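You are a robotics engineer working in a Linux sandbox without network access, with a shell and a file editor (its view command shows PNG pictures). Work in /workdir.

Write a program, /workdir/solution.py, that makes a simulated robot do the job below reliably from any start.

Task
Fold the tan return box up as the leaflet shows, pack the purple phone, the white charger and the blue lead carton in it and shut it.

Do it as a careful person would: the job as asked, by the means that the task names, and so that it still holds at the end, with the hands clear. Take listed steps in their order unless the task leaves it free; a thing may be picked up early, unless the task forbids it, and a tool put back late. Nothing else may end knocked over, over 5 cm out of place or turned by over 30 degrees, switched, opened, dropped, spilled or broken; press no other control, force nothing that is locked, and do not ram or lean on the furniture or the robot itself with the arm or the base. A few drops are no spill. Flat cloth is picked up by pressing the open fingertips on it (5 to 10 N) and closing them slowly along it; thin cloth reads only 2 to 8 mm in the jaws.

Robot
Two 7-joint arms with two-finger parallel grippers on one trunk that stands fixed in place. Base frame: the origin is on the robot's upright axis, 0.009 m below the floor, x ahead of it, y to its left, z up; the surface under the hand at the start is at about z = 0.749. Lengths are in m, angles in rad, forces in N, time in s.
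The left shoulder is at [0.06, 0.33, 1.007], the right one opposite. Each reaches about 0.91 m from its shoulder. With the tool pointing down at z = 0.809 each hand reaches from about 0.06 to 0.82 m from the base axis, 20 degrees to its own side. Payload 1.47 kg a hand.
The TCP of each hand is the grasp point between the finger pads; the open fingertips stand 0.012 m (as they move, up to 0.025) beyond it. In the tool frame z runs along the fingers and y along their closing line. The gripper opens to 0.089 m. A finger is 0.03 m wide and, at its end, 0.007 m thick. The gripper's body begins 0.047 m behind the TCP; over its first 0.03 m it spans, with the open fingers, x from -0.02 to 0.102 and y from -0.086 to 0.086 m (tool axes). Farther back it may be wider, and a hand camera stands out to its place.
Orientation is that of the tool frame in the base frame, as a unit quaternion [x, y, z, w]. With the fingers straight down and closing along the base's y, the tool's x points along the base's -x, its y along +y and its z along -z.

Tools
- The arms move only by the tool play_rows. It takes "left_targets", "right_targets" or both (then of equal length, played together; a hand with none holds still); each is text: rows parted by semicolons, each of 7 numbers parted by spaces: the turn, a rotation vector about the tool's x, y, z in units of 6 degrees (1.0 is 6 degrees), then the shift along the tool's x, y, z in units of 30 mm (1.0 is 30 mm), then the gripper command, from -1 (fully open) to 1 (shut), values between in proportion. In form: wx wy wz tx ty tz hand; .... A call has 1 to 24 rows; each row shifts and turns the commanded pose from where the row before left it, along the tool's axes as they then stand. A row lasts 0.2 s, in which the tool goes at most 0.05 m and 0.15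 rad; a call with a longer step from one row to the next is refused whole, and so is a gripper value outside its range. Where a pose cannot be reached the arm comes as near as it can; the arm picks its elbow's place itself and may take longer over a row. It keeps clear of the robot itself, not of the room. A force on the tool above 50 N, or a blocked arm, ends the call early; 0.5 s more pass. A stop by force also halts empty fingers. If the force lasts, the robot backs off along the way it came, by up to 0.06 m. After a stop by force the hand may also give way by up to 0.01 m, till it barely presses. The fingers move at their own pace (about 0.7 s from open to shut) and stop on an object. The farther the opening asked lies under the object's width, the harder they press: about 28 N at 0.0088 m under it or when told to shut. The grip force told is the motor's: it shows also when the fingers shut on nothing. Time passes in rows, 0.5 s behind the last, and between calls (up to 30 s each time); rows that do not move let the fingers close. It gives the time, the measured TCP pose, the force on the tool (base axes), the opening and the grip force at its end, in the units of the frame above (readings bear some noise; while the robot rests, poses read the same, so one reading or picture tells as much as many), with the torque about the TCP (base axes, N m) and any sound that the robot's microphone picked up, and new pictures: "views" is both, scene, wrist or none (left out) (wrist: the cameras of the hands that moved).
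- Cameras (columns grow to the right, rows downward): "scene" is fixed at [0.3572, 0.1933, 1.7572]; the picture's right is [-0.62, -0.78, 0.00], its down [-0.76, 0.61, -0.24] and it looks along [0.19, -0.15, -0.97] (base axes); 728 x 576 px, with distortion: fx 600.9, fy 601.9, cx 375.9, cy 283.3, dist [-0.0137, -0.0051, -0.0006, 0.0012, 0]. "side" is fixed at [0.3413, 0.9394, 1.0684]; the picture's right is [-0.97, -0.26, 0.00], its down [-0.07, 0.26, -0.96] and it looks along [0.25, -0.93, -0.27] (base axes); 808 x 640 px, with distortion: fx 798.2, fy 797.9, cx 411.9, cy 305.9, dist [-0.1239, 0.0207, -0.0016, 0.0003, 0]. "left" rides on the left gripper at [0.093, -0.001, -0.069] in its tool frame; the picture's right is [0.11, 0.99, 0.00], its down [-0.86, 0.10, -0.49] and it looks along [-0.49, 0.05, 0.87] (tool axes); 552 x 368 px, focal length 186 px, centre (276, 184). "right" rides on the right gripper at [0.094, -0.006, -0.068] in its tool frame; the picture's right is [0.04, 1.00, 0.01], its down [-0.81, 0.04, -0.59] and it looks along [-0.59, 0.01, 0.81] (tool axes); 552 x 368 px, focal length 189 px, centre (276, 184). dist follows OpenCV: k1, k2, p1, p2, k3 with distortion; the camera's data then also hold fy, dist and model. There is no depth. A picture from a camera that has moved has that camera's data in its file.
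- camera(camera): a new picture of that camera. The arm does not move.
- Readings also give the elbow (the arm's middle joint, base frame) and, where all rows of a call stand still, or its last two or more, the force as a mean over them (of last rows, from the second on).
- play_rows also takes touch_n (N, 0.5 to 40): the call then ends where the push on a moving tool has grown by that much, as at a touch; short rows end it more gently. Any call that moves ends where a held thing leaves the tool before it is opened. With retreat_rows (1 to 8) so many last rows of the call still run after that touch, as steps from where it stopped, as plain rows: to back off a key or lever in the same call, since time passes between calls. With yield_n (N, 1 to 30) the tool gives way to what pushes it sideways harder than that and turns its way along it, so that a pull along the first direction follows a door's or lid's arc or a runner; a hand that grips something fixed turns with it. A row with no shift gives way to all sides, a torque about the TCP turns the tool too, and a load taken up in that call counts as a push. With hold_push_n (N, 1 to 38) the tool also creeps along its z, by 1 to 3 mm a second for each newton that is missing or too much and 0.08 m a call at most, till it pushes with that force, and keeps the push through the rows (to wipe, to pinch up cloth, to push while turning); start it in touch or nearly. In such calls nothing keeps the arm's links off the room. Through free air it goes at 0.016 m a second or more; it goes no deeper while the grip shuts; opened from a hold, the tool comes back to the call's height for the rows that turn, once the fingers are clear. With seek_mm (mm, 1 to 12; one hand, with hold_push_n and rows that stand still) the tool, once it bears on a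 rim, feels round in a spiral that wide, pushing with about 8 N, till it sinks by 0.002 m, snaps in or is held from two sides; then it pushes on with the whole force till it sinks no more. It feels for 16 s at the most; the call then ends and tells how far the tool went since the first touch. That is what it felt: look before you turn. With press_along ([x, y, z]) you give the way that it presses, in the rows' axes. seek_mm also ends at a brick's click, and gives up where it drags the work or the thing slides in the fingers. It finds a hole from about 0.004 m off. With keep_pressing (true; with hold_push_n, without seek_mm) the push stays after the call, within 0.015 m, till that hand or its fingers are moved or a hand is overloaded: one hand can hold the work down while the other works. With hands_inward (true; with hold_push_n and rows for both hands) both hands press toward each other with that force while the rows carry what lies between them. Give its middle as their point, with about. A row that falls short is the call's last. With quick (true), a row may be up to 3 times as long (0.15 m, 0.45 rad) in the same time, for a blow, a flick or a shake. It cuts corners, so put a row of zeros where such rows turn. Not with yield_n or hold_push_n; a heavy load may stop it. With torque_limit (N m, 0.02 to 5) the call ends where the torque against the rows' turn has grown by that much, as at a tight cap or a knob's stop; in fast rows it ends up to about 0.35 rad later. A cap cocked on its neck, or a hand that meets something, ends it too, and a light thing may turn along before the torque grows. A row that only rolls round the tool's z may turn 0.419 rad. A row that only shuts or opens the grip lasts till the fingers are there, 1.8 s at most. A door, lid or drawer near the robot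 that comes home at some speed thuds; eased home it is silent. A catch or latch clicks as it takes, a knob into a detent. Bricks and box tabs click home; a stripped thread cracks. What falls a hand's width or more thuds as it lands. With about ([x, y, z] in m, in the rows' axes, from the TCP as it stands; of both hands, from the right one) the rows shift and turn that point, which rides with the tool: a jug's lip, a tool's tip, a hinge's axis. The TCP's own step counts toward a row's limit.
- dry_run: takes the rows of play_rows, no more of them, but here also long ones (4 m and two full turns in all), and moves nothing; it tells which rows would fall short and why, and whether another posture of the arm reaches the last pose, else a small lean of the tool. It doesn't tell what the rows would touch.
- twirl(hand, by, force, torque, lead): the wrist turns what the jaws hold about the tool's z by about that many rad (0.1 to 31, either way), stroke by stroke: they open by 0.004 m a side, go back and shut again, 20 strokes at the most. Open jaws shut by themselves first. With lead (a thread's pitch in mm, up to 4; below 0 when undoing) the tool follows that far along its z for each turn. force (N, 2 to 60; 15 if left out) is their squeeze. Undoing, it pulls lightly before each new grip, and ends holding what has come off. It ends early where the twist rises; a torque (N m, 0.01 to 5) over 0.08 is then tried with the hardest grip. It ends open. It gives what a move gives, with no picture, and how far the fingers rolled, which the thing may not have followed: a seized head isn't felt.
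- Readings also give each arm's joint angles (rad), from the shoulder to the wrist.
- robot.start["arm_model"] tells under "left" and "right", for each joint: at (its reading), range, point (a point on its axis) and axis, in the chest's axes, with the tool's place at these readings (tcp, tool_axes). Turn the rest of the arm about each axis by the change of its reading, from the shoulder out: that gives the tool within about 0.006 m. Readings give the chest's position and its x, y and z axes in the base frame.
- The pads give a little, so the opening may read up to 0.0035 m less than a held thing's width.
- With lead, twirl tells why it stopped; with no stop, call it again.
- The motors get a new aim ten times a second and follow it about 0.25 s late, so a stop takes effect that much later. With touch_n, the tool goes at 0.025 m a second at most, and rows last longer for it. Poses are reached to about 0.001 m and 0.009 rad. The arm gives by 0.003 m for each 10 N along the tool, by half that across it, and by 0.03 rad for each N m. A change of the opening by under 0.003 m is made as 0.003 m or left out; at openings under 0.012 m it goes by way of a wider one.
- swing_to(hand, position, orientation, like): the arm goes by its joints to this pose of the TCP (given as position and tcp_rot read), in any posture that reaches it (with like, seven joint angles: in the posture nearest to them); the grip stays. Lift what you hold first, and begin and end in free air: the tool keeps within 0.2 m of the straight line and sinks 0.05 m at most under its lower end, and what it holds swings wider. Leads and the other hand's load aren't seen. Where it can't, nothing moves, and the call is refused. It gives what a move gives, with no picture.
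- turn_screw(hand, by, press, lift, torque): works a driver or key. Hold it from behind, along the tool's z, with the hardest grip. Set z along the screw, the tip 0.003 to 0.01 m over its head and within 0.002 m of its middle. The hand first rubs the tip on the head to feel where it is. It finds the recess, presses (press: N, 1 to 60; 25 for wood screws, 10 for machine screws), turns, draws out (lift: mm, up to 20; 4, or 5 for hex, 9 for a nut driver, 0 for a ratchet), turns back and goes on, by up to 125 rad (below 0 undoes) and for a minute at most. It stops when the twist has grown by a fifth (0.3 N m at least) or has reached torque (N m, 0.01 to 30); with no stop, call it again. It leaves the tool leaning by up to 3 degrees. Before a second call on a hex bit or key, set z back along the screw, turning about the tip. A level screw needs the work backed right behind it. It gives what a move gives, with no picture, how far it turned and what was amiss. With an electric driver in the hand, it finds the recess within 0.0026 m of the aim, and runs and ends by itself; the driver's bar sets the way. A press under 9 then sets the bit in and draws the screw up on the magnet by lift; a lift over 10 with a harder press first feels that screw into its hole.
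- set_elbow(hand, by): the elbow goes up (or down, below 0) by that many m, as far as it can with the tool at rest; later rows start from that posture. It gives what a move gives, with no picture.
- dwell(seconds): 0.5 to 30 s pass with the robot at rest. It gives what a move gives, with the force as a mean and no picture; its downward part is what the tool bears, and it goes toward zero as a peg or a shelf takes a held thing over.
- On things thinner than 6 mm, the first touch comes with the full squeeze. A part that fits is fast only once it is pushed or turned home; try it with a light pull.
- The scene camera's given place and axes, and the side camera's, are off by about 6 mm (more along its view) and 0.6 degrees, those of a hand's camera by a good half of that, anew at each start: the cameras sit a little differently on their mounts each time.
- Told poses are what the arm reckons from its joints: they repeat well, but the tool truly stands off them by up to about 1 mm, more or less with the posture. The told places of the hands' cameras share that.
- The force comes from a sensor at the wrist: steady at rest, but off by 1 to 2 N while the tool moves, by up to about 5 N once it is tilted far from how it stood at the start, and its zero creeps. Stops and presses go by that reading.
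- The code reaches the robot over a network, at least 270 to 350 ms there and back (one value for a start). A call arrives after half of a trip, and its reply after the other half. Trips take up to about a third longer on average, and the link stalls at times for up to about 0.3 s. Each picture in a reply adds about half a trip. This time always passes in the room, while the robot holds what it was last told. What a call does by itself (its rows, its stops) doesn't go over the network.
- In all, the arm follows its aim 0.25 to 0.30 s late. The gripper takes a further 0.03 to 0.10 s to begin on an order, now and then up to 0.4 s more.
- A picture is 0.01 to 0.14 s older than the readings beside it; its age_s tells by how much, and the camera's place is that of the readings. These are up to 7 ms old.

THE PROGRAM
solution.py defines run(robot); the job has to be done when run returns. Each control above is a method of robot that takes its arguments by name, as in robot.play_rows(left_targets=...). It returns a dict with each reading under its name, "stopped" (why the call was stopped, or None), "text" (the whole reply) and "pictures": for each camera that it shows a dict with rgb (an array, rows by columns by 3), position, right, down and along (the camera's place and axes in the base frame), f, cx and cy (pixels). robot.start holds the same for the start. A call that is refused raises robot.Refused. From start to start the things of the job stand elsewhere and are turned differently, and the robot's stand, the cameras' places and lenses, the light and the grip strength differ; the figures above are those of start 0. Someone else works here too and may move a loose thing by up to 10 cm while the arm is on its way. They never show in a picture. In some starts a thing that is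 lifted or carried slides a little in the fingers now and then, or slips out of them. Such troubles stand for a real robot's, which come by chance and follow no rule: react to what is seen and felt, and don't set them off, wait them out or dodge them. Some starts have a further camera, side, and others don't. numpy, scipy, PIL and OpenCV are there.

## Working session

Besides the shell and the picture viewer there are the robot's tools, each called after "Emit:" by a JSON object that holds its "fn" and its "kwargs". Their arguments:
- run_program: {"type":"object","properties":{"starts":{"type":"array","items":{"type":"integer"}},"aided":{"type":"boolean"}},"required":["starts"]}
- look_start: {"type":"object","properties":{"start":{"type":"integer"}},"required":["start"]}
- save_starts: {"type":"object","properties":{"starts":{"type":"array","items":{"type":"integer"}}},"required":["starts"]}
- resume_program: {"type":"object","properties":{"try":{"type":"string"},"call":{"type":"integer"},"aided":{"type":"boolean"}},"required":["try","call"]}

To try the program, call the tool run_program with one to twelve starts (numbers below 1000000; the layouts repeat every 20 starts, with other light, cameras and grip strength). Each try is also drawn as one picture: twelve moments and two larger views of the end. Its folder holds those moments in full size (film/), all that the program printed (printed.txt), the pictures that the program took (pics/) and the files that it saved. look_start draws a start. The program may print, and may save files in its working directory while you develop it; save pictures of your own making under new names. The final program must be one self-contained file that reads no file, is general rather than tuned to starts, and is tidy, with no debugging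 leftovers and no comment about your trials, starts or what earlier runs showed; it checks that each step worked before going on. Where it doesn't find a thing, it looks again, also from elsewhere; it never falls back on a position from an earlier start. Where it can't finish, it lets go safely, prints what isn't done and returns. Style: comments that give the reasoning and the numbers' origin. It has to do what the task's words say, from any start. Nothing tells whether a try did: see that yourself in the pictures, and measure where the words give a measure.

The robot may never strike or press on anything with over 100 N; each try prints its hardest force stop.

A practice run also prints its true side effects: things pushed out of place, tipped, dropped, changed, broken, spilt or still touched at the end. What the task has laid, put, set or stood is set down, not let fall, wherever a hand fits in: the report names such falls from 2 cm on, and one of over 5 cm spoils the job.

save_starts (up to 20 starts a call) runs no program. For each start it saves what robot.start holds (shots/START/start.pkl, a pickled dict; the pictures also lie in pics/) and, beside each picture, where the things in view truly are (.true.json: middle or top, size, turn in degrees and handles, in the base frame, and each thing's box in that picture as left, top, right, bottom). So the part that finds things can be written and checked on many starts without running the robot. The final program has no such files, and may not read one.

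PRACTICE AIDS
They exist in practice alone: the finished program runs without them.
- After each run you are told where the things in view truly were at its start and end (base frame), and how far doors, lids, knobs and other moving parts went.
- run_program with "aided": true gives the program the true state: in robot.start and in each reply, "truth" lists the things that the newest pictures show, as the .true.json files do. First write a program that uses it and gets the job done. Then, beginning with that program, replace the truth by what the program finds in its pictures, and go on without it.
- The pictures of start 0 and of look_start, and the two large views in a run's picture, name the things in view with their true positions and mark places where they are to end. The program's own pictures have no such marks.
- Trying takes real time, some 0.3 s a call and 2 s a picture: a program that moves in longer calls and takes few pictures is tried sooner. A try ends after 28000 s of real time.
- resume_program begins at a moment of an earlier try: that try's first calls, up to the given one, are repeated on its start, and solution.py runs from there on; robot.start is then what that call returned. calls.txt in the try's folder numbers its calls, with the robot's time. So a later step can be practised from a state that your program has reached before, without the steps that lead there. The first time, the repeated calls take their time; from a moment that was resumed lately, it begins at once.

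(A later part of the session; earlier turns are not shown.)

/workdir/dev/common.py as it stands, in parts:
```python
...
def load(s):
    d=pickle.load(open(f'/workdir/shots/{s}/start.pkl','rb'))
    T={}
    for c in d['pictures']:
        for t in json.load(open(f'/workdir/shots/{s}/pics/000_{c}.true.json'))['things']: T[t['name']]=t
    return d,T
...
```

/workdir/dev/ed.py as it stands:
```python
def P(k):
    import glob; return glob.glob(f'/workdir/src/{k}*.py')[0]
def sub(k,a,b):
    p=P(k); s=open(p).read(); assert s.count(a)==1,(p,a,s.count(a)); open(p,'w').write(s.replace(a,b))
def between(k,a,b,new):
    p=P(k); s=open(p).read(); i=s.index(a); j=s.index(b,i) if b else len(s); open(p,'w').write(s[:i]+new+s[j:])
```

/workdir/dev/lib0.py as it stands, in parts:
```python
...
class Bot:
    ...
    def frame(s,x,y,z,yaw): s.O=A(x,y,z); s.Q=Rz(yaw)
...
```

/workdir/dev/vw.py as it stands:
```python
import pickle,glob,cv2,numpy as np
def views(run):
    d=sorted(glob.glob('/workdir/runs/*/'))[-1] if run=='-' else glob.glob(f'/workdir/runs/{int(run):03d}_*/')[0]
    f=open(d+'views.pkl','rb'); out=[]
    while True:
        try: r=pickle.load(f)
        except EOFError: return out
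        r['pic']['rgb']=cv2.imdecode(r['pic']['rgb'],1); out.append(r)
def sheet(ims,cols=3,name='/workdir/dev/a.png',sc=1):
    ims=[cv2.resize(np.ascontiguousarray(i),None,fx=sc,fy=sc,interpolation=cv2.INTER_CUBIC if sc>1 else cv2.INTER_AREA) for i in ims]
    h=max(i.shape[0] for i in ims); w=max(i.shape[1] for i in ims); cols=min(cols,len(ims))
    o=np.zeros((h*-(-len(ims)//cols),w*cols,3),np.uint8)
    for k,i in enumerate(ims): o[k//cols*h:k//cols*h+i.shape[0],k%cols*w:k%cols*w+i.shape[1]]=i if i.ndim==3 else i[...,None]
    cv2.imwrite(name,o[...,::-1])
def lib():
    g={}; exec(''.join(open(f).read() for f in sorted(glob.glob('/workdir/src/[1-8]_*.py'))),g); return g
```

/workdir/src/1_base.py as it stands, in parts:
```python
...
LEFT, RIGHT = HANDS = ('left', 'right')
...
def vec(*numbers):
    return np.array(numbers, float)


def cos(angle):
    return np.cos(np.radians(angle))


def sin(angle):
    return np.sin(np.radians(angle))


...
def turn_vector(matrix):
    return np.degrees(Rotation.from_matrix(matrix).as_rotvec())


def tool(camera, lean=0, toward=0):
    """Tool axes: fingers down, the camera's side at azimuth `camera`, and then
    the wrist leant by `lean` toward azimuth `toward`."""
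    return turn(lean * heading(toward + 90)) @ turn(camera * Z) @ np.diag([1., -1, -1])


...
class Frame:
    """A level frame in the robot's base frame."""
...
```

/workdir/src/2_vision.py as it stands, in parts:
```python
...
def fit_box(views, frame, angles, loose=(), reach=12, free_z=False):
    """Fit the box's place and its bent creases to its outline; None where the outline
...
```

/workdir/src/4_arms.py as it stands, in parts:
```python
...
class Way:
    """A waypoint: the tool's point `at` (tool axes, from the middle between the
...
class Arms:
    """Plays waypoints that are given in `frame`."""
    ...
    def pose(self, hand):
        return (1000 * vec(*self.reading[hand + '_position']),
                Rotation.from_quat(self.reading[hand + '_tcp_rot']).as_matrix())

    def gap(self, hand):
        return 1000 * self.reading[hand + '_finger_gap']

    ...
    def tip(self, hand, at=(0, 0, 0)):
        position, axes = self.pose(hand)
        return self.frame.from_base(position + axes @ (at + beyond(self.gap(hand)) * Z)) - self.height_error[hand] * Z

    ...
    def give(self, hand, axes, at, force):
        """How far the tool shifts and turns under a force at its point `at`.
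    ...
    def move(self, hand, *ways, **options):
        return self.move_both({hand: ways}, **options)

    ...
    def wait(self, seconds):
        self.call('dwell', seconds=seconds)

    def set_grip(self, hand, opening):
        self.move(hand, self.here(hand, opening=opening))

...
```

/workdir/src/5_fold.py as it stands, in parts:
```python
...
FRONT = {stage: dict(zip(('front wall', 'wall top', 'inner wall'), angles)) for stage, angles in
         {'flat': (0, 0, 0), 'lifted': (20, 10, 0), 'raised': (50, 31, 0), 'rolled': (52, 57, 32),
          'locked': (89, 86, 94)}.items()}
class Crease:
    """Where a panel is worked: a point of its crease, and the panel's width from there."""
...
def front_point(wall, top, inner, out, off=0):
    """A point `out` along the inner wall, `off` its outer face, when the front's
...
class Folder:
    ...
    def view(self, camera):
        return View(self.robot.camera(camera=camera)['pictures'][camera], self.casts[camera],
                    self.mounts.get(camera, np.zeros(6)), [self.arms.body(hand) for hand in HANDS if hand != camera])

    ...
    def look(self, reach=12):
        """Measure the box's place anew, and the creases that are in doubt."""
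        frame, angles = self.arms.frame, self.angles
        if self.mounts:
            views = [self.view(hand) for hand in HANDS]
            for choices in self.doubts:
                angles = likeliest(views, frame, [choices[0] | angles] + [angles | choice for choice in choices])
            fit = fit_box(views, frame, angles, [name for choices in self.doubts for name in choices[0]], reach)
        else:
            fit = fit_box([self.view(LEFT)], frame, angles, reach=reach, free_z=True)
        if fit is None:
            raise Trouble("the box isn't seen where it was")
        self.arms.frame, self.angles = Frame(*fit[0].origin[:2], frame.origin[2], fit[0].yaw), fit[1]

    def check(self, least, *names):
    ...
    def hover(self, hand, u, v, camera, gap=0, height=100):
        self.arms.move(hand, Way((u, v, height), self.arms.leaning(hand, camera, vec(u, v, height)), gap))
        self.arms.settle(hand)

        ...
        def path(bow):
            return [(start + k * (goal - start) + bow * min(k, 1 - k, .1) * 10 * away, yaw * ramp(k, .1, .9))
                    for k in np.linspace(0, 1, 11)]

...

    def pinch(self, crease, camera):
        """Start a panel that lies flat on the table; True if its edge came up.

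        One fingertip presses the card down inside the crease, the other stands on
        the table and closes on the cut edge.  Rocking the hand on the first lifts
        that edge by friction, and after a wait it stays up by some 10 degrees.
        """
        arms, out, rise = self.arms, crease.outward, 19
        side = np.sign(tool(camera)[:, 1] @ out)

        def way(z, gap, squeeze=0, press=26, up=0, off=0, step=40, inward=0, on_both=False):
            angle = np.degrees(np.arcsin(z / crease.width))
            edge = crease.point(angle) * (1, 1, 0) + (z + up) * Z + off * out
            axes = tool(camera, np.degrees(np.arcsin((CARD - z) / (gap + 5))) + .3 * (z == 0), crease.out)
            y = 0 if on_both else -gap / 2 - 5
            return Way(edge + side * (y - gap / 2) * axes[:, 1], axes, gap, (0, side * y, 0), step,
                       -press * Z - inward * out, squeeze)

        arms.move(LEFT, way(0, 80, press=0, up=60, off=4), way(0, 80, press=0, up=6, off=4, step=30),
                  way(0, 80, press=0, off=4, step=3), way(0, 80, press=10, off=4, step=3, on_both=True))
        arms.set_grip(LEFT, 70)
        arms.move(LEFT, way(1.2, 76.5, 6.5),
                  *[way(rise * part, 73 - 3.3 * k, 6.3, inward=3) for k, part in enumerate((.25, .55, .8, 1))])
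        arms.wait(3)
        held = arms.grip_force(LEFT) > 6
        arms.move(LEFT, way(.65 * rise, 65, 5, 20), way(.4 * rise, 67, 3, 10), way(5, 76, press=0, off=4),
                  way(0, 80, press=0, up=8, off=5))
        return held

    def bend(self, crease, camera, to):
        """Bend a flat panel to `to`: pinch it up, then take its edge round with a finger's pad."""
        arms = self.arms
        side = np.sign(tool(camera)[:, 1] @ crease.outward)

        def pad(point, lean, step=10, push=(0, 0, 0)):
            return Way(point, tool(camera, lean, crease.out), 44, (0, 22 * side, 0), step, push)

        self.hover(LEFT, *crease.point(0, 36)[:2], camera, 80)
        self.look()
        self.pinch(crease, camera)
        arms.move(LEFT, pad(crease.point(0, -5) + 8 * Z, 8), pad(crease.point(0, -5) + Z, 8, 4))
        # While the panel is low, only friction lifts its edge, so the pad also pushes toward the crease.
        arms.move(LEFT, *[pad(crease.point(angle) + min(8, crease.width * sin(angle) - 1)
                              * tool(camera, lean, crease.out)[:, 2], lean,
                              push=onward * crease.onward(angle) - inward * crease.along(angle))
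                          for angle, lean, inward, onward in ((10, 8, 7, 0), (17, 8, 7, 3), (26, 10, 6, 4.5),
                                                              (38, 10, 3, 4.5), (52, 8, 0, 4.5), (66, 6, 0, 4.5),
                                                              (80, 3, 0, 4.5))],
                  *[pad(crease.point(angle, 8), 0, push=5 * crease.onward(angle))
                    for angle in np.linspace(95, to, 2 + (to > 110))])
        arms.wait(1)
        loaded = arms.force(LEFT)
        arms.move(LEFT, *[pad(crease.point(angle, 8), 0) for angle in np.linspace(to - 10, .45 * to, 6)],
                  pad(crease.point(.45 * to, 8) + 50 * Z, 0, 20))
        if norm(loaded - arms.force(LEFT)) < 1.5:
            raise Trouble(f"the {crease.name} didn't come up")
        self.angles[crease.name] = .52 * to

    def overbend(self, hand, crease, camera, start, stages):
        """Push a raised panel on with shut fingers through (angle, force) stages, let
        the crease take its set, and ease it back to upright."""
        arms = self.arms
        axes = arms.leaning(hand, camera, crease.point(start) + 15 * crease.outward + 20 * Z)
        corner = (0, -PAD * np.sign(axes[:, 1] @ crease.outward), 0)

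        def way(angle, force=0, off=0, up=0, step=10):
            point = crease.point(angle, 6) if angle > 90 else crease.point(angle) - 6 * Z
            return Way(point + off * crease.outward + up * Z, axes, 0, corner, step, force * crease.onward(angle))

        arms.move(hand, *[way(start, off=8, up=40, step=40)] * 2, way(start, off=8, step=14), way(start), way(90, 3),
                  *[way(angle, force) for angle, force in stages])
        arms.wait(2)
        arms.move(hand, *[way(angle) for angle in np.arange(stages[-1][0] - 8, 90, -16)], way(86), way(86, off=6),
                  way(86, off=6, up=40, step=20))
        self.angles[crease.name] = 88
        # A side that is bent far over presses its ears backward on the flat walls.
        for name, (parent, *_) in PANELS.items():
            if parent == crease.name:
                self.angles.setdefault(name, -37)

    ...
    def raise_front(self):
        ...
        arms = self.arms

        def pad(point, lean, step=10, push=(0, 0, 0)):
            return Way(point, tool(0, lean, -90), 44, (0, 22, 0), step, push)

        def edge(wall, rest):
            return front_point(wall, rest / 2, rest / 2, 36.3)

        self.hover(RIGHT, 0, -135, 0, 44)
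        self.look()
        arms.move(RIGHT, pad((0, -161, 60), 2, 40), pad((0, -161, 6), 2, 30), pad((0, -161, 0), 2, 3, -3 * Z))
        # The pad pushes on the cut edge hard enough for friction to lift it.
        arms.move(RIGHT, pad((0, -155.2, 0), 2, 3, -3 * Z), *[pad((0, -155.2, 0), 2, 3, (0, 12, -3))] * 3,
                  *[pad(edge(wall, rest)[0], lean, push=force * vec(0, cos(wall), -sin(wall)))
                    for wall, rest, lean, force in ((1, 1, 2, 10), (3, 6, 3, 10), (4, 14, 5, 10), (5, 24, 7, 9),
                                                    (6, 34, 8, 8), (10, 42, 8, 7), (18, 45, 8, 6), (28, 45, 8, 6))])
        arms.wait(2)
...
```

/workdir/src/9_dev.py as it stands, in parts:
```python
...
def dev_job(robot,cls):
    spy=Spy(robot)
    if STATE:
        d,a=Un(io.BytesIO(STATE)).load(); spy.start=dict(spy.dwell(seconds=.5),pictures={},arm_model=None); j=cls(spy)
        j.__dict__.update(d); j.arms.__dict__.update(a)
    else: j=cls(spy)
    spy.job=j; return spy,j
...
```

```bash
cd /workdir && sed -i "s/,' ',l,1)/,' ',l,count=1)/" t && cat > /tmp/e.py <<'E'
import sys; sys.path.insert(0,'/workdir/dev'); from ed import *
sub(5,'''            fit = fit_box(views, frame, angles, [name for choices in self.doubts for name in choices[0]], reach)
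''','''            # Flat panels fix the box's place, and the wall's top is too narrow to be measured.
            loose = {name for choices in self.doubts for name in choices[0] if abs(angles[name]) > 4} - {'wall top'}
            fit = fit_box(views, frame, angles, loose, reach)
''')
sub(5,'''        self.arms.frame, self.angles = Frame(*fit[0].origin[:2], frame.origin[2], fit[0].yaw), fit[1]
''','''        self.arms.frame = Frame(*fit[0].origin[:2], frame.origin[2], fit[0].yaw)
        self.angles = angles | {name: fit[1][name] for name in loose}
''')
sub(5,"frame, angles = self.arms.frame, self.angles\n","frame, angles, loose = self.arms.frame, self.angles, ()\n")
sub(5,'''    def pinch(self, crease, camera):
        """Start a panel that lies flat on the table; True if its edge came up.
''','''    def pinch(self, hand, crease, camera):
        """Start a panel that lies flat on the table.
''')
sub(5,'''that edge by friction, and after a wait it stays up by some 10 degrees.''','''that edge by friction.  The edge creeps off the pad within two seconds, so
        the hold is short; it leaves the panel up by 5 to 10 degrees.''')
between(5,'        arms.move(LEFT, way(0, 80, press=0, up=60','    def bend','''        arms.move(hand, way(0, 80, press=0, up=60, off=4), way(0, 80, press=0, up=6, off=4, step=30),
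                  way(0, 80, press=0, off=4, step=3), way(0, 80, press=10, off=4, step=3, on_both=True))
        arms.set_grip(hand, 70)
        lift = [way(rise * part, 73 - 3.3 * k, 6.3, inward=3) for k, part in enumerate((.25, .55, .8, 1))]
        arms.move(hand, way(1.2, 76.5, 6.5), *lift, *lift[-1:] * 6, way(.65 * rise, 65, 5, 20),
                  way(.4 * rise, 67, 3, 10), way(5, 76, press=0, off=4), way(0, 80, press=0, up=8, off=5))

''')
sub(5,"self.pinch(crease, camera)","self.pinch(LEFT, crease, camera)")
between(5,"        self.hover(RIGHT, 0, -135, 0, 44)","        arms.wait(2)\n        # Now that","""        self.hover(RIGHT, 0, -120, 0, 80)
        self.look()
        self.pinch(RIGHT, Crease('wall top', -112.2, 43), 0)
        arms.move(RIGHT, pad((0, -161, 9), 6), pad((0, -161, 1), 6, 4))
        # The pad pushes on the cut edge hard enough for friction to lift it.
        arms.move(RIGHT, *[pad((0, -155, 1), 6, 4, 9 * Y)] * 2,
                  *[pad(edge(wall, rest)[0] - 4 * Z, 8, push=force * vec(0, cos(wall), -sin(wall)))
                    for wall, rest, force in ((4, 14, 9), (5, 24, 9), (6, 34, 8), (10, 42, 7), (18, 45, 6),
                                              (28, 45, 6))])
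""")
E
python3 /tmp/e.py; ./mk e1 53 lock
```

```text
resume 053_start4 call 117
```

Emit:
{"fn": "resume_program", "kwargs": {"try": "053_start4", "call": 117, "aided": true}}

```text
start 4: the program ran to its end; ended at 339 s after 40 calls; force stops 0; side effects: none; picture: runs/054_start4/film.png
truly, at the start (base frame, m): tan return box middle [0.631, 0.17, 0.735], turned 11.0 degrees; purple phone middle [0.646, -0.148, 0.766], turned 151.0 degrees; tan return box inside top [0.631, 0.172, 0.736], turned 11.0 degrees; white charger middle [0.725, -0.114, 0.751], turned 61.0 degrees; blue lead carton middle [0.799, -0.127, 0.748], turned 89.0 degrees; red job board middle [0.719, -0.139, 0.745], turned 109.0 degrees; tan return box left side middle [0.52, 0.149, 0.735], turned to 0.0 degrees (shut 90.0, open 0.0); tan return box left back ear middle [0.503, 0.24, 0.735], turned to 0.0 degrees (shut 90.0, open 0.0); tan return box left front ear middle [0.537, 0.056, 0.735], turned to 0.0 degrees (shut 90.0, open 0.0); tan return box inner wall middle [0.656, 0.035, 0.735], turned to 0.0 degrees (shut 90.0, open 0.0); tan return box wall top middle [0.652, 0.056, 0.735], turned to 0.0 degrees (shut 90.0, open 0.0); tan return box left lid wing middle [0.495, 0.331, 0.735], turned to 0.0 degrees (shut 90.0, open 0.0); tan return box front wall middle [0.648, 0.078, 0.735], turned to -0.0 degrees (shut 90.0, open 0.0); tan return box back wall middle [0.614, 0.262, 0.735], turned to -0.0 degrees (shut 90.0, open 0.0)
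truly, at the end (base frame, m): tan return box middle [0.589, 0.157, 0.735], turned 10.0 degrees; purple phone middle [0.646, -0.148, 0.766], turned 151.0 degrees; tan return box inside top [0.588, 0.158, 0.736], turned 10.0 degrees; white charger middle [0.725, -0.114, 0.751], turned 61.0 degrees; blue lead carton middle [0.799, -0.127, 0.748], turned 89.0 degrees; tan return box lid flap middle [0.544, 0.418, 0.735], turned to 0.0 degrees (shut 90.0, open 0.0); tan return box inner wall middle [0.612, 0.021, 0.736], turned to -1.3 degrees (shut 90.0, open 0.0); tan return box wall top middle [0.608, 0.043, 0.735], turned to 3.6 degrees (shut 90.0, open 0.0); tan return box lid middle [0.558, 0.336, 0.735], turned to -0.0 degrees (shut 90.0, open 0.0); tan return box left front ear middle [0.531, 0.074, 0.754], turned to 88.1 degrees (shut 90.0, open 0.0); tan return box front wall middle [0.604, 0.065, 0.735], turned to 0.3 degrees (shut 90.0, open 0.0); tan return box left lid wing middle [0.456, 0.321, 0.735], turned to 0.0 degrees (shut 90.0, open 0.0); tan return box right front ear middle [0.672, 0.099, 0.756], turned to 88.6 degrees (shut 90.0, open 0.0); tan return box right lid wing middle [0.66, 0.355, 0.735], turned to 0.0 degrees (shut 90.0, open 0.0); red job board middle [0.719, -0.139, 0.745], turned 109.0 degrees; tan return box back wall middle [0.573, 0.249, 0.735], turned to 0.0 degrees (shut 90.0, open 0.0)
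truly, parts that move: tan return box left side turns from 90 (shut) to 0 (open) degrees: 0 at the start, 0 to 159.4 on the way, 88.3 at the end; tan return box left back ear turns from 90 (shut) to 0 (open) degrees: 0 at the start, -74.5 to 155 on the way, 88.3 at the end; tan return box left front ear turns from 90 (shut) to 0 (open) degrees: 0 at the start, -74.6 to 156.2 on the way, 88.1 at the end; tan return box inner wall turns from 90 (shut) to 0 (open) degrees: 0 at the start, -1.3 to 0 on the way, -1.3 at the end; tan return box wall top turns from 90 (shut) to 0 (open) degrees: 0 at the start, 0 to 3.6 on the way, 3.6 at the end; tan return box left lid wing turns from 90 (shut) to 0 (open) degrees: 0 at the start, 0 to 0 on the way, 0 at the end; tan return box front wall turns from 90 (shut) to 0 (open) degrees: -0 at the start, -0 to 0.3 on the way, 0.3 at the end; tan return box back wall turns from 90 (shut) to 0 (open) degrees: -0 at the start, -0 to -0 on the way, 0 at the end
  at call 131
Trying to fold and lock the front: the front wall didn't come up.
  at call 154
Trying to fold and lock the front: the front wall didn't come up.
Not done: fold and lock the front; bring the box nearer; fold the lid's right wing; fold the lid's left wing; fold the lid's flap; raise the back wall; pack the phone; pack the charger; pack the carton; shut the box.
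time 338.6 calls 157
```

```bash
cd /workdir && ./t - 118 128; ./t - 140 150; sed -n 136,146p dev/prim.py | cut -c1-300; sed -n 99,114p dev/prim.py | cut -c1-300
```

```text
[119] hover R:-0.1,-121.2,99.9 F0.3,-0.5,0.2 g79.4/0 | LBE=88 LFE=88 LS=88 RBE=91 RFE=89 RS=85 | box 0.9,-0.8 0
   look err [-0.1 -0.2] -0.22 FW=0(0.2) WT=0(-0.0) IW=0(-0.0)
[122] pinch R:-0.2,-120.2,1.3 F-2.7,-1.3,11.4 g81.5/5 |  | box 0.4,0.2 0
[123] pinch R:0.2,-118.7,1.6 F-4.4,-0.1,15.9 g70.7/8 |  | box 0.4,0.2 0
[124] pinch R:-0.5,-120.8,8.7 F0.1,-0.1,-0.1 g79.4/0 |  | box 0.4,0.2 0
[125] raise_front R:0.2,-140.4,2.8 F-0.1,-0.2,1.0 g43.7/0 |  | box 0.4,0.2 0
[126] raise_front R:-1.4,-98.5,55.7 F0.4,-0.6,-0.2 g43.7/0 |  | box 0.4,0.2 0
[127] wait l:-0.3,45.7,3.8 F-1.5,1.2,35.9 g0.0/15 r:-1.2,-98.7,56.0 F0.2,-0.2,-0.4 g43.7/0 |  | box 0.4,0.2 0
[128] raise_front R:0.4,-137.5,11.4 F0.4,-0.3,-0.1 g43.7/0 |  | box 0.4,0.2 0
[140] hold L:1.0,46.4,3.7 F-1.9,1.3,35.8 g0.0/22 |  | box 0.7,1.1 0
[141] hover R:-0.8,-121.5,100.4 F0.2,-0.5,0.0 g80.5/0 |  | box 0.7,1.1 0
   look err [-0.4  0.1] -0.40 FW=0(0.0) WT=0(0.0) IW=0(-0.1)
[144] pinch R:-1.0,-120.6,1.4 F-2.4,-1.2,11.1 g82.3/4 |  | box 0.1,0.1 1
[145] pinch R:-0.2,-120.7,1.1 F-4.3,-2.6,16.0 g70.7/6 |  | box 0.1,0.1 1
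[146] pinch R:-4.4,-127.2,-2.6 F-2.0,-2.6,5.0 g51.1/4 |  | box 0.1,0.1 1 stopped in row 10 (right hand): the held thing left the tool; the commanded pose is now the measured one
[147] pinch L:1.0,45.5,3.9 F-0.2,2.0,36.8 g0.0/22 R:-0.3,-120.9,7.4 F0.2,-0.4,0.1 g80.5/0 |  | box 1.0,-0.1 1
[148] raise_front R:0.2,-140.0,2.9 F-0.2,-0.5,3.0 g44.4/0 |  | box 1.0,-0.1 1
[149] raise_front R:-1.7,-98.2,53.5 F0.4,-0.6,0.0 g44.4/0 | WT=4 | box 1.0,-0.1 1
[150] wait l:1.0,45.6,3.9 F-0.5,2.0,37.0 g0.0/23 r:-1.6,-98.1,53.9 F0.3,-0.7,-0.2 g44.4/0 |  | box 1.0,-0.1 1
def front0(b,h,cam):
    st=lambda t:fst(b,h,t); sg=np.sign(-down(cam)[1,1]); e=A(0,-1,0)
    def W(p,lean,step=10,F=None,g=44): return b.W(p,down(cam,lean,-90),g,(0,sg*g/2,0),step,F)
    b.do(h,W((0,-161,70),2,40),W((0,-161,6),2,40),W((0,-161,0),2,3,-3*Z)); st('land')
    o=[W((0,-155.2,0),2,3,-3*Z)]+[W((0,-155.2,0),2,3,-3*Z-12*e)]*3
    for a,be,lean,N in ((1,1,2,10),(3,6,3,10),(4,14,5,10),(5,24,7,9),(6,34,8,8),(10,42,8,7),(18,45,8,6),(28,45,8,6)):
        p,n=chain(a,be,36.3); o.append(W(p,lean,F=N*A(0,cs(a),-sn(a))))
    b.do(h,*o); wait(b,2); st('first'); assert b.T['front wall']['now']>20
    o=[W(chain(25,10,36.3)[0],8),W(chain(14,0,40)[0],8),W((0,-158,8),8)]
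    for a,be,k,lean,N in ((16,10,12,10,3),(28,16,12,12,3),(42,16,12,10,2),(56,16,13,6,0)):
        p,n=chain(a,be,36.3); o.append(W(p+k*down(cam,lean,-90)[:,2],lean,F=-n*2.5-N*e))
def pinch(b,h,hinge,out,L,cam,rise=19,P=26,st=print,strokes=1):
    e=A(cs(out),sn(out),0); sg=np.sign(down(cam)[:,1]@e)
    def W(z,g,under=0,P=P,up=0,back=0,step=40,both=False,N=0):
        a=np.arcsin((z+k0)/L)/D
        E=A(*hinge,z)+e*(L*cs(a)+1.4*sn(a)+back); l=np.arcsin((z-2.8)/(g+5))/D-.3*(z==0); R=down(cam,-l,out)
        y=0 if both else -(g/2+5)
        w=b.W(E+R[:,1]*sg*(y-g/2)+up*Z,R,g,(0,sg*y,0),step,F=-P*Z-N*e); return w[:2]+(g-under,)+w[3:]
    for i in range(strokes):
        k0=3.5*i
        b.do(h,*[W(0,80,0,0,70,4)][i:],W(0,80,0,0,6,4),W(0,80,0,0,0,4,3),W(0,80,0,10,0,4,3,True))
        b.do(h,b.rel(h,(0,0,0),70)); st('shut')
        o=[W(1.2,76.5,6.5)]+[W(rise*f,73-3.3*k,6.3,N=3) for k,f in enumerate((.25,.55,.8,1))]
        b.do(h,*o); st('top'); wait(b,3); st('held')
        if b.o[h+'_gripper_force']<8: raise RuntimeError('lost')
        b.do(h,W(rise*.65,65,5,20),W(rise*.4,67,3,10),W(5,76,0,0,0,4),W(0,80,0,0,8,5)); st('off')
```

```bash
cd /workdir && cat > src/e2.py <<'E'
def run(robot):
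    spy,j=dev_job(robot,Watched); a=j.arms; j.doubts=[]
    def pad(point,lean,step=10,push=(0,0,0),g=44): return Way(point,tool(0,lean,-90),g,(0,g/2,0),step,push)
    j.hover(RIGHT,0,-135,0,44); j.look()
    for lean,g in ((4,44),(2,80)):
        a.move(RIGHT,pad((0,-163,30),lean,40,g=g),pad((0,-163,4),lean,30,g=g))
        for z in (1,0,-1,-2): a.move(RIGHT,pad((0,-163,z),lean,3,g=g))
        a.move(RIGHT,pad((0,-163,0),lean,3,g=g))
        for v in (-156,-154,-152,-150,-148): a.move(RIGHT,pad((0,v,0),lean,3,g=g))
        j.view(RIGHT)
        for z in (1,2,3,4,6,9): a.move(RIGHT,pad((0,-148,z),lean,3,g=g)); print('   ',[spy.T[n]['now'] for n in FRONT['flat']],file=spy.f)
        a.move(RIGHT,pad((0,-163,9),lean,3,g=g))
    spy.f.flush()
E
./mk e2 53 lock
```

```text
resume 053_start4 call 117
```

Emit:
{"fn": "resume_program", "kwargs": {"try": "053_start4", "call": 117, "aided": true}}

```text
start 4: the program ran to its end; ended at 298 s after 43 calls; force stops 0; side effects: return box is still touched; picture: runs/055_start4/film.png
truly, at the start (base frame, m): tan return box middle [0.631, 0.17, 0.735], turned 11.0 degrees; purple phone middle [0.646, -0.148, 0.766], turned 151.0 degrees; tan return box inside top [0.631, 0.172, 0.736], turned 11.0 degrees; white charger middle [0.725, -0.114, 0.751], turned 61.0 degrees; blue lead carton middle [0.799, -0.127, 0.748], turned 89.0 degrees; red job board middle [0.719, -0.139, 0.745], turned 109.0 degrees; tan return box left side middle [0.52, 0.149, 0.735], turned to 0.0 degrees (shut 90.0, open 0.0); tan return box left back ear middle [0.503, 0.24, 0.735], turned to 0.0 degrees (shut 90.0, open 0.0); tan return box left front ear middle [0.537, 0.056, 0.735], turned to 0.0 degrees (shut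 90.0, open 0.0); tan return box inner wall middle [0.656, 0.035, 0.735], turned to 0.0 degrees (shut 90.0, open 0.0); tan return box wall top middle [0.652, 0.056, 0.735], turned to 0.0 degrees (shut 90.0, open 0.0); tan return box left lid wing middle [0.495, 0.331, 0.735], turned to 0.0 degrees (shut 90.0, open 0.0); tan return box front wall middle [0.648, 0.078, 0.735], turned to -0.0 degrees (shut 90.0, open 0.0); tan return box back wall middle [0.614, 0.262, 0.735], turned to -0.0 degrees (shut 90.0, open 0.0)
truly, at the end (base frame, m): tan return box middle [0.588, 0.158, 0.735], turned 10.0 degrees; purple phone middle [0.646, -0.148, 0.766], turned 151.0 degrees; tan return box inside top [0.588, 0.159, 0.736], turned 10.0 degrees; white charger middle [0.725, -0.114, 0.751], turned 61.0 degrees; blue lead carton middle [0.799, -0.127, 0.748], turned 89.0 degrees; tan return box wall top middle [0.608, 0.044, 0.735], turned to 1.2 degrees (shut 90.0, open 0.0); tan return box inner wall middle [0.611, 0.022, 0.736], turned to 1.4 degrees (shut 90.0, open 0.0); tan return box front wall middle [0.604, 0.066, 0.735], turned to 0.5 degrees (shut 90.0, open 0.0); tan return box back wall middle [0.573, 0.25, 0.735], turned to 0.0 degrees (shut 90.0, open 0.0); tan return box left back ear middle [0.505, 0.216, 0.754], turned to 88.3 degrees (shut 90.0, open 0.0); tan return box right back ear middle [0.649, 0.24, 0.755], turned to 90.7 degrees (shut 90.0, open 0.0); tan return box left front ear middle [0.53, 0.075, 0.754], turned to 88.1 degrees (shut 90.0, open 0.0); tan return box right front ear middle [0.672, 0.1, 0.756], turned to 88.6 degrees (shut 90.0, open 0.0); tan return box left side middle [0.495, 0.142, 0.754], turned to 88.3 degrees (shut 90.0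, open 0.0); tan return box right side middle [0.683, 0.174, 0.754], turned to 84.8 degrees (shut 90.0, open 0.0); tan return box lid middle [0.558, 0.336, 0.735], turned to -0.0 degrees (shut 90.0, open 0.0)
truly, parts that move: tan return box left side turns from 90 (shut) to 0 (open) degrees: 0 at the start, 0 to 88.3 on the way, 88.3 at the end; tan return box left back ear turns from 90 (shut) to 0 (open) degrees: 0 at the start, 0 to 88.3 on the way, 88.3 at the end; tan return box left front ear turns from 90 (shut) to 0 (open) degrees: 0 at the start, 0 to 88.1 on the way, 88.1 at the end; tan return box inner wall turns from 90 (shut) to 0 (open) degrees: 0 at the start, 0 to 1.6 on the way, 1.4 at the end; tan return box wall top turns from 90 (shut) to 0 (open) degrees: 0 at the start, 0 to 2.1 on the way, 1.2 at the end; tan return box left lid wing turns from 90 (shut) to 0 (open) degrees: 0 at the start, 0 to 0 on the way, 0 at the end; tan return box front wall turns from 90 (shut) to 0 (open) degrees: -0 at the start, -0 to 4.4 on the way, 0.5 at the end; tan return box back wall turns from 90 (shut) to 0 (open) degrees: -0 at the start, -0 to -0 on the way, 0 at the end
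```

```bash
cd /workdir && ./t - 118 190
```

```text
[119] hover R:0.5,-135.8,99.2 F0.3,0.1,0.0 g43.7/0 | LBE=88 LFE=88 LS=88 RBE=91 RFE=89 RS=85 | box 0.9,-0.8 0
   look err [ 0.  -0.6] -0.24
[122]  R:0.1,-142.4,5.1 F0.4,-0.3,0.4 g43.7/0 |  | box 0.3,0.6 1
[123]  R:-0.2,-142.5,2.5 F0.4,-0.8,-0.1 g43.7/0 |  | box 0.3,0.6 1
[124]  R:0.0,-142.8,2.1 F-0.3,-0.2,2.4 g43.7/0 |  | box 0.3,0.6 1
[125]  R:0.1,-142.7,2.0 F-0.3,-0.6,3.7 g43.7/0 |  | box 0.3,0.6 1
[126]  R:0.1,-142.7,2.0 F-0.4,-0.6,4.1 g43.7/0 |  | box 0.3,0.6 1
[127]  R:0.1,-142.7,2.1 F0.1,-0.6,2.8 g43.7/0 |  | box 0.3,0.6 1
[128]  R:0.6,-136.8,2.0 F0.5,-2.2,2.5 g44.1/1 |  | box 0.3,0.6 1
[129]  R:1.0,-134.3,1.9 F-0.2,-2.3,2.8 g44.1/1 |  | box 0.3,0.6 1
[130]  R:0.4,-132.7,1.9 F0.6,-2.1,2.8 g44.1/1 |  | box 0.3,0.6 1
[131]  R:0.7,-131.7,1.9 F-1.2,-3.9,4.0 g44.4/2 |  | box 0.3,0.6 1
[132]  R:0.7,-131.6,1.8 F0.5,-4.8,2.6 g44.4/2 |  | box 0.3,0.6 1
[134]  R:0.8,-131.4,1.8 F-0.2,-5.5,1.9 g44.4/3 |  | box 0.3,0.6 1
    [0.1, -0.0, -0.0]
[135]  R:0.7,-131.6,1.9 F1.7,-4.4,-0.2 g44.4/2 |  | box 0.3,0.6 1
    [0.1, -0.0, -0.0]
[136]  R:0.6,-131.6,2.5 F1.0,-5.2,-0.5 g44.4/2 |  | box 0.3,0.6 1
    [0.6, -0.0, -0.0]
[137]  R:0.6,-131.5,2.5 F0.9,-4.9,-0.5 g44.4/2 |  | box 0.3,0.6 1
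    [0.6, -0.0, -0.0]
[138]  R:0.6,-131.2,4.7 F0.8,-5.0,-0.2 g44.4/2 | FW=2 | box 0.3,0.6 1
    [1.8, 0.6, 0.3]
[139]  R:0.4,-130.8,8.2 F2.0,-3.9,-0.6 g44.1/1 | WT=2 | box 0.3,0.6 1
    [3.3, 1.6, 1.1]
[140]  R:-0.1,-142.1,10.0 F0.4,-0.8,-0.5 g43.7/0 |  | box 0.3,0.6 1
[141]  R:-0.3,-123.9,3.6 F0.1,-0.6,-0.3 g80.5/0 |  | box 0.3,0.6 1
[142]  R:0.0,-124.4,1.9 F0.1,-0.3,0.6 g80.8/0 |  | box 0.3,0.6 1
[143]  R:-0.0,-124.7,1.8 F1.1,-0.4,2.5 g80.8/1 |  | box 0.3,0.6 1
[144]  R:-0.0,-124.7,1.7 F0.3,-1.1,4.3 g80.8/2 | FW=0 | box 0.3,0.6 1
[145]  R:0.0,-124.6,1.7 F-0.8,-1.3,5.6 g81.2/2 |  | box 0.3,0.6 1
[146]  R:0.0,-124.6,1.8 F0.5,-0.8,3.1 g80.8/1 |  | box 0.3,0.6 1
[147]  R:0.1,-118.4,1.6 F0.8,-2.3,3.0 g81.2/1 |  | box 0.3,0.6 1
[148]  R:0.1,-116.5,1.4 F-0.2,-2.8,3.5 g81.2/2 |  | box 0.3,0.6 1
[149]  R:0.1,-114.4,1.7 F0.7,-2.4,3.0 g81.2/1 |  | box 0.3,0.6 1
[150]  R:-1.3,-111.8,1.8 F0.7,-1.6,1.7 g84.0/2 |  | box 0.3,0.6 1
[151]  R:-0.2,-112.5,1.3 F-1.9,-6.6,4.2 g81.2/4 |  | box 0.3,0.6 1
[153]  R:-0.1,-112.6,1.4 F0.1,-5.8,2.6 g81.2/4 |  | box 0.3,0.6 1
    [0.2, 0.9, 1.0]
[154]  R:-0.2,-112.6,1.6 F0.8,-5.6,1.5 g81.2/4 |  | box 0.3,0.6 1
    [0.3, 0.9, 1.0]
[155]  R:-0.1,-113.1,1.7 F1.8,-5.2,0.0 g80.5/2 |  | box 0.3,0.6 1
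    [0.5, 0.9, 1.0]
[156]  R:-0.6,-113.0,1.7 F0.0,-1.6,1.0 g80.1/1 |  | box 0.5,1.6 1 stopped in row 1 (right hand): the held thing left the tool; the commanded pose is now the measured one
[157]  L:0.1,47.0,3.6 F-3.7,4.2,39.1 g0.0/15 R:-0.1,-112.5,4.0 F-1.7,-6.0,-0.6 g80.8/3 | FW=2 | box 0.5,1.6 1
    [1.9, 0.9, 1.0]
[158]  R:-0.2,-112.3,5.6 F-0.8,-5.5,-0.9 g80.5/2 |  | box 0.5,1.6 1
    [3.0, 1.2, 1.0]
[159]  R:-0.2,-112.1,8.8 F-0.5,-5.1,-0.8 g80.5/2 | FW=4 IW=2 | box 0.5,1.6 1
    [4.4, 2.1, 1.6]
[160]  R:-0.2,-122.9,10.0 F0.3,-0.5,-0.4 g79.4/0 | FW=0 | box 0.5,1.6 1
```

```bash
cd /workdir/dev && cat > t5.py <<'E'
from vw import *; from common import load
globals().update(lib()); np.set_printoptions(precision=2,suppress=True,linewidth=200)
def logs(run):
    f=open(glob.glob(f'/workdir/runs/{int(run):03d}_*/')[0]+'log.pkl','rb'); o={}
    while True:
        try: n,r=pickle.load(f); o[n]=r
        except EOFError: return o
class R: start=load(4)[0]
a=Arms(R); L=logs(55); a.reading=L[132]; a.frame=Frame(588,158,732.6,10)
for h in HANDS:
  for F in (X,Y,-Z):
    s,t=a.give(h,a.pose(h)[1],vec(0,22,24),a.frame.axes@F*10); print(h,F,s@a.frame.axes,t@a.frame.axes,'at tip',(s+np.cross(np.radians(t),a.pose(h)[1]@vec(0,22,24)))@a.frame.axes)
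for n in range(127,141):
    a.reading=L[n]; print(n,a.tip(RIGHT,vec(0,22,0)),turn_vector(a.frame.axes.T@a.pose(RIGHT)[1]@tool(0,4,-90).T),a.force(RIGHT),vec(*L[n]['right_joint angles']),L[n]['time_s'])
E
python3 t5.py
```

```text
left [1. 0. 0.] [7.2  1.84 2.9 ] [ 0.03 -0.73  1.04] at tip [7.87 1.84 2.89]
left [0. 1. 0.] [ 1.54  7.96 -0.32] [ 0.38 -0.05  0.53] at tip [ 1.84  8.01 -0.53]
left [-0. -0. -1.] [-2.81  0.44 -6.11] [ 0.71  0.51 -0.02] at tip [-2.89  0.53 -6.51]
right [1. 0. 0.] [ 6.12 -1.14  3.64] [ 0.08 -1.13  0.29] at tip [ 6.73 -1.11  3.61]
right [0. 1. 0.] [-1.28  9.05  1.61] [ 0.92 -0.06  0.39] at tip [-1.11  9.46  1.29]
right [-0. -0. -1.] [-3.31 -1.34 -8.82] [0.13 0.69 0.01] at tip [-3.61 -1.29 -8.86]
127 [  -1.89 -166.27    0.67] [-0.21 -0.08 -0.48] [ 0.09 -0.63  2.8 ] [ 0.47  0.85  0.1   1.41 -0.02  0.86  0.38] 258.7
128 [  -1.31 -160.33    0.66] [-0.33 -0.08 -0.36] [ 0.52 -2.22  2.5 ] [ 0.48  0.86  0.1   1.39 -0.02  0.87  0.39] 260.1
129 [  -0.87 -157.86    0.56] [-0.33 -0.08 -0.36] [-0.2 -2.3  2.8] [ 0.48  0.87  0.1   1.38 -0.02  0.87  0.39] 261.1
130 [  -1.4  -156.25    0.56] [-0.33 -0.08 -0.36] [ 0.54 -2.13  2.8 ] [ 0.48  0.87  0.1   1.38 -0.02  0.87  0.39] 262.2
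131 [  -1.21 -155.23    0.64] [-0.43  0.05 -0.47] [-1.19 -3.85  4.  ] [ 0.48  0.87  0.1   1.38 -0.02  0.87  0.4 ] 263.3
132 [  -1.14 -155.14    0.54] [-0.44 -0.06 -0.48] [ 0.48 -4.76  2.6 ] [ 0.49  0.87  0.1   1.38 -0.02  0.87  0.4 ] 264.3Traceback (most recent call last):
  File "/workdir/dev/t5.py", line 14, in <module>
    a.reading=L[n]; print(n,a.tip(RIGHT,vec(0,22,0)),turn_vector(a.frame.axes.T@a.pose(RIGHT)[1]@tool(0,4,-90).T),a.force(RIGHT),vec(*L[n]['right_joint angles']),L[n]['time_s'])
              ~^^^
KeyError: 133
```

```bash
cd /workdir && cat > /tmp/e.py <<'E'
import sys; sys.path.insert(0,'/workdir/dev'); from ed import *
sub(5,"def pinch(self, hand, crease, camera)","def pinch(self, crease, camera)")
sub(5,"self.pinch(LEFT, crease, camera)","self.pinch(crease, camera)")
sub(5,"arms.move(hand, way(0, 80, press=0, up=60","arms.move(LEFT, way(0, 80, press=0, up=60")
sub(5,"arms.set_grip(hand, 70)","arms.set_grip(LEFT, 70)")
sub(5,"arms.move(hand, way(1.2, 76.5","arms.move(LEFT, way(1.2, 76.5")
between(5,"        self.hover(RIGHT, 0, -120, 0, 80)","        arms.wait(2)\n        # Now that","""        self.hover(RIGHT, 0, -135, 0, 44)
        self.look()
        arms.move(RIGHT, pad((0, -161, 60), 4, 40), pad((0, -161, 6), 4, 30), pad((0, -161, 0), 4, 3, -2 * Z))
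        # The pad, standing on the table, pushes on the cut edge just hard enough for
        # friction to lift it; with a harder push it would ride over the edge.
        arms.move(RIGHT, pad((0, -155.2, 0), 4, 3, -2 * Z), *[pad((0, -155.2, 0), 4, 3, (0, 8, -2))] * 4,
                  *[pad(edge(wall, rest)[0], lean, push=force * vec(0, cos(wall), -sin(wall)))
                    for wall, rest, lean, force in ((1, 1, 4, 7.5), (3, 3, 4, 7.5), (5, 6, 5, 7.5), (7, 14, 6, 7.5),
                                                    (8, 24, 7, 7), (10, 34, 8, 7), (14, 42, 8, 6), (20, 45, 8, 6),
                                                    (28, 45, 8, 6))])
""")
E
python3 /tmp/e.py; ./mk e1 53 lock
```

```text
resume 053_start4 call 117
```

Emit:
{"fn": "resume_program", "kwargs": {"try": "053_start4", "call": 117, "aided": true}}

```text
start 4: the program ran to its end; ended at 323 s after 33 calls; force stops 0; side effects: none; picture: runs/056_start4/film.png
truly, at the start (base frame, m): tan return box middle [0.631, 0.17, 0.735], turned 11.0 degrees; purple phone middle [0.646, -0.148, 0.766], turned 151.0 degrees; tan return box inside top [0.631, 0.172, 0.736], turned 11.0 degrees; white charger middle [0.725, -0.114, 0.751], turned 61.0 degrees; blue lead carton middle [0.799, -0.127, 0.748], turned 89.0 degrees; red job board middle [0.719, -0.139, 0.745], turned 109.0 degrees; tan return box left side middle [0.52, 0.149, 0.735], turned to 0.0 degrees (shut 90.0, open 0.0); tan return box left back ear middle [0.503, 0.24, 0.735], turned to 0.0 degrees (shut 90.0, open 0.0); tan return box left front ear middle [0.537, 0.056, 0.735], turned to 0.0 degrees (shut 90.0, open 0.0); tan return box inner wall middle [0.656, 0.035, 0.735], turned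 to 0.0 degrees (shut 90.0, open 0.0); tan return box wall top middle [0.652, 0.056, 0.735], turned to 0.0 degrees (shut 90.0, open 0.0); tan return box left lid wing middle [0.495, 0.331, 0.735], turned to 0.0 degrees (shut 90.0, open 0.0); tan return box front wall middle [0.648, 0.078, 0.735], turned to -0.0 degrees (shut 90.0, open 0.0); tan return box back wall middle [0.614, 0.262, 0.735], turned to -0.0 degrees (shut 90.0, open 0.0)
truly, at the end (base frame, m): tan return box middle [0.588, 0.157, 0.735], turned 10.0 degrees; purple phone middle [0.646, -0.148, 0.766], turned 151.0 degrees; tan return box inside top [0.588, 0.159, 0.736], turned 10.0 degrees; white charger middle [0.725, -0.114, 0.751], turned 61.0 degrees; blue lead carton middle [0.799, -0.127, 0.748], turned 89.0 degrees; tan return box lid flap middle [0.544, 0.418, 0.735], turned to 0.0 degrees (shut 90.0, open 0.0); tan return box inner wall middle [0.611, 0.021, 0.735], turned to 0.4 degrees (shut 90.0, open 0.0); tan return box wall top middle [0.608, 0.043, 0.735], turned to 0.1 degrees (shut 90.0, open 0.0); tan return box lid middle [0.558, 0.336, 0.735], turned to -0.0 degrees (shut 90.0, open 0.0); tan return box left front ear middle [0.53, 0.075, 0.754], turned to 88.1 degrees (shut 90.0, open 0.0); tan return box front wall middle [0.604, 0.065, 0.735], turned to 0.0 degrees (shut 90.0, open 0.0); tan return box left lid wing middle [0.455, 0.321, 0.735], turned to 0.0 degrees (shut 90.0, open 0.0); tan return box right front ear middle [0.672, 0.099, 0.756], turned to 88.6 degrees (shut 90.0, open 0.0); tan return box right lid wing middle [0.66, 0.355, 0.735], turned to 0.0 degrees (shut 90.0, open 0.0); red job board middle [0.719, -0.139, 0.745], turned 109.0 degrees; tan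 return box back wall middle [0.573, 0.249, 0.735], turned to 0.0 degrees (shut 90.0, open 0.0)
truly, parts that move: tan return box left side turns from 90 (shut) to 0 (open) degrees: 0 at the start, 0 to 88.3 on the way, 88.3 at the end; tan return box left back ear turns from 90 (shut) to 0 (open) degrees: 0 at the start, 0 to 88.3 on the way, 88.3 at the end; tan return box left front ear turns from 90 (shut) to 0 (open) degrees: 0 at the start, 0 to 88.1 on the way, 88.1 at the end; tan return box inner wall turns from 90 (shut) to 0 (open) degrees: 0 at the start, 0 to 0.7 on the way, 0.4 at the end; tan return box wall top turns from 90 (shut) to 0 (open) degrees: 0 at the start, 0 to 0.5 on the way, 0.1 at the end; tan return box left lid wing turns from 90 (shut) to 0 (open) degrees: 0 at the start, 0 to 0 on the way, 0 at the end; tan return box front wall turns from 90 (shut) to 0 (open) degrees: -0 at the start, -0 to 0.2 on the way, 0 at the end; tan return box back wall turns from 90 (shut) to 0 (open) degrees: -0 at the start, -0 to -0 on the way, 0 at the end
  at call 128
Trying to fold and lock the front: the front wall didn't come up.
  at call 147
Trying to fold and lock the front: the front wall didn't come up.
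Not done: fold and lock the front; bring the box nearer; fold the lid's right wing; fold the lid's left wing; fold the lid's flap; raise the back wall; pack the phone; pack the charger; pack the carton; shut the box.
time 323.3 calls 150
```

```bash
cd /workdir && ./t - 'lock'
```

```text
===== fold and lock the front
[119] hover R:0.5,-135.8,99.2 F0.3,0.1,0.0 g43.7/0 | LBE=88 LFE=88 LS=88 RBE=91 RFE=89 RS=85 | box 0.9,-0.8 0
   look err [ 0.  -0.4] -0.23 FW=0(0.2) WT=0(-0.0) IW=0(-0.0)
[122] raise_front R:-0.1,-140.9,2.1 F-0.3,-0.4,3.6 g43.7/0 |  | box 0.3,0.4 0
[123] raise_front R:-2.1,-99.4,59.6 F0.3,-0.4,-0.3 g43.7/0 |  | box 0.3,0.4 0
[124] wait l:-0.4,46.0,3.9 F-1.3,1.0,35.9 g0.0/14 r:-2.2,-99.5,59.5 F0.5,-0.4,-0.2 g43.7/0 |  | box 0.3,0.4 0
[125] raise_front R:-0.2,-138.0,10.3 F0.3,-0.2,-0.3 g43.7/0 |  | box 0.3,0.4 0
[126] raise_front R:-2.9,-24.4,49.8 F0.2,-0.3,-0.3 g43.7/0 |  | box 0.3,0.4 0
[127] wait l:-0.3,46.0,3.9 F-1.3,1.0,35.7 g0.0/15 r:-2.9,-24.5,50.2 F0.4,-0.4,0.0 g43.7/0 |  | box 0.3,0.4 0
[128] raise_front R:-0.0,-96.9,88.8 F-0.1,-0.6,-0.2 g43.7/0 |  | box 0.3,0.4 0
!!!!! TROUBLE the front wall didn't come up
[129] withdraw L:-0.4,45.7,5.1 F-2.0,-0.3,4.8 g0.0/15 R:-0.9,-97.9,89.4 F0.3,-0.6,-0.1 g53.6/0 |  | box 0.3,0.4 0
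[130] withdraw L:-19.7,46.8,128.0 F-1.2,0.0,0.0 g0.0/14 R:-6.6,-98.4,130.0 F0.4,-0.5,-0.1 g53.6/0 |  | box 0.3,0.4 0
[131] withdraw L:-20.6,271.2,170.4 F-0.3,0.1,0.2 g30.1/0 R:-20.6,-191.6,168.8 F0.2,-0.2,-0.3 g29.7/0 |  | box 0.3,0.4 0
   look err [-0.9 -0.2] -0.10 FW=0(-0.0) WT=0(0.5) IW=0(0.7)
[134] hold L:-0.5,46.4,86.7 F-0.4,-0.0,0.4 g0.0/22 R:-20.7,-191.7,168.8 F0.2,-0.6,-0.1 g29.7/0 |  | box 0.8,0.3 0
   look err [-0.8 -0.9] -0.20 FW=0(-0.0) WT=0(0.5) IW=0(0.7)
[137] hold L:0.3,47.0,3.8 F-1.9,1.1,35.7 g0.0/23 |  | box 0.8,1.0 0
[138] hover R:-1.0,-136.5,98.3 F0.1,-0.3,-0.3 g43.7/0 |  | box 0.8,1.0 0
   look err [ 0.8 -0.8] -0.70 FW=0(0.0) WT=0(0.5) IW=0(0.7)
[141] raise_front R:-0.7,-139.6,2.0 F-0.4,-0.6,1.4 g43.7/0 |  | box -1.1,0.9 1
[142] raise_front R:-2.1,-98.0,61.1 F0.1,-0.4,0.0 g43.7/0 |  | box -1.1,0.9 1
[143] wait l:-1.9,46.9,3.8 F-1.6,1.0,35.6 g0.0/23 r:-2.1,-97.9,61.2 F0.2,-0.5,-0.1 g43.7/0 |  | box -1.1,0.9 1
[144] raise_front R:0.1,-137.3,12.0 F0.2,-0.2,-0.1 g43.7/0 |  | box -1.1,0.9 1
[145] raise_front R:-3.1,-23.8,51.6 F0.3,-0.5,-0.2 g43.7/0 |  | box -1.1,0.9 1
[146] wait l:-1.8,46.9,3.8 F-1.3,0.9,35.3 g0.0/22 r:-3.1,-23.8,52.0 F0.1,-0.7,0.1 g43.7/0 |  | box -1.1,0.9 1
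[147] raise_front R:-0.5,-96.4,90.3 F0.1,-0.4,-0.5 g43.7/0 |  | box -1.1,0.9 1
!!!!! TROUBLE the front wall didn't come up
[148] withdraw L:-1.7,47.0,5.1 F-1.4,-0.9,5.0 g0.0/22 R:-0.5,-97.4,92.2 F0.3,-0.8,-0.2 g53.6/0 |  | box -1.1,0.9 1
[149] withdraw L:-20.9,48.8,127.9 F-0.6,-0.0,0.4 g0.0/23 R:-5.8,-97.3,130.1 F0.4,-0.6,-0.1 g53.6/0 |  | box -1.1,0.9 1
[150] withdraw L:-20.7,270.6,169.4 F-0.1,0.0,-0.1 g30.1/0 R:-19.7,-190.5,170.7 F0.1,-1.0,-0.4 g29.7/0 |  | box -1.1,0.9 1
```

```bash
cd /workdir && cat > src/e2.py <<'E'
def run(robot):
    spy,j=dev_job(robot,Watched); a=j.arms; j.doubts=[]
    def pad(point,lean,step=10,push=(0,0,0),g=44): return Way(point,tool(0,lean,-90),g,(0,g/2,0),step,push)
    def edge(wall, rest): return front_point(wall, rest / 2, rest / 2, 36.3)
    j.hover(RIGHT,0,-135,0,44); j.look()
    for step in (10,2):
      W=[pad(edge(wall, rest)[0], lean, step, push=force * vec(0, cos(wall), -sin(wall))) for wall, rest, lean, force in ((1, 1, 4, 7.5), (3, 3, 4, 7.5), (5, 6, 5, 7.5), (7, 14, 6, 7.5),(8, 24, 7, 7), (10, 34, 8, 7))]
      for k in (0,1,2,3,4) if step==10 else (3,4,5,6):
        a.move(RIGHT,pad((0,-163,20),4,40),pad((0,-161,6),4,30),pad((0,-161,0),4,3,-2*Z))
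        a.move(RIGHT, pad((0, -155.2, 0), 4, 3, -2 * Z), *[pad((0, -155.2, 0), 4, 3, (0, 8, -2))] * 4,*W[:k])
        print(step,k,a.tip(RIGHT,vec(0,22,0)),a.force(RIGHT),a.gap(RIGHT),[spy.T[n]['now'] for n in FRONT['flat']],W[k-1].point)
E
./mk e2 53 lock
```

```text
resume 053_start4 call 117
```

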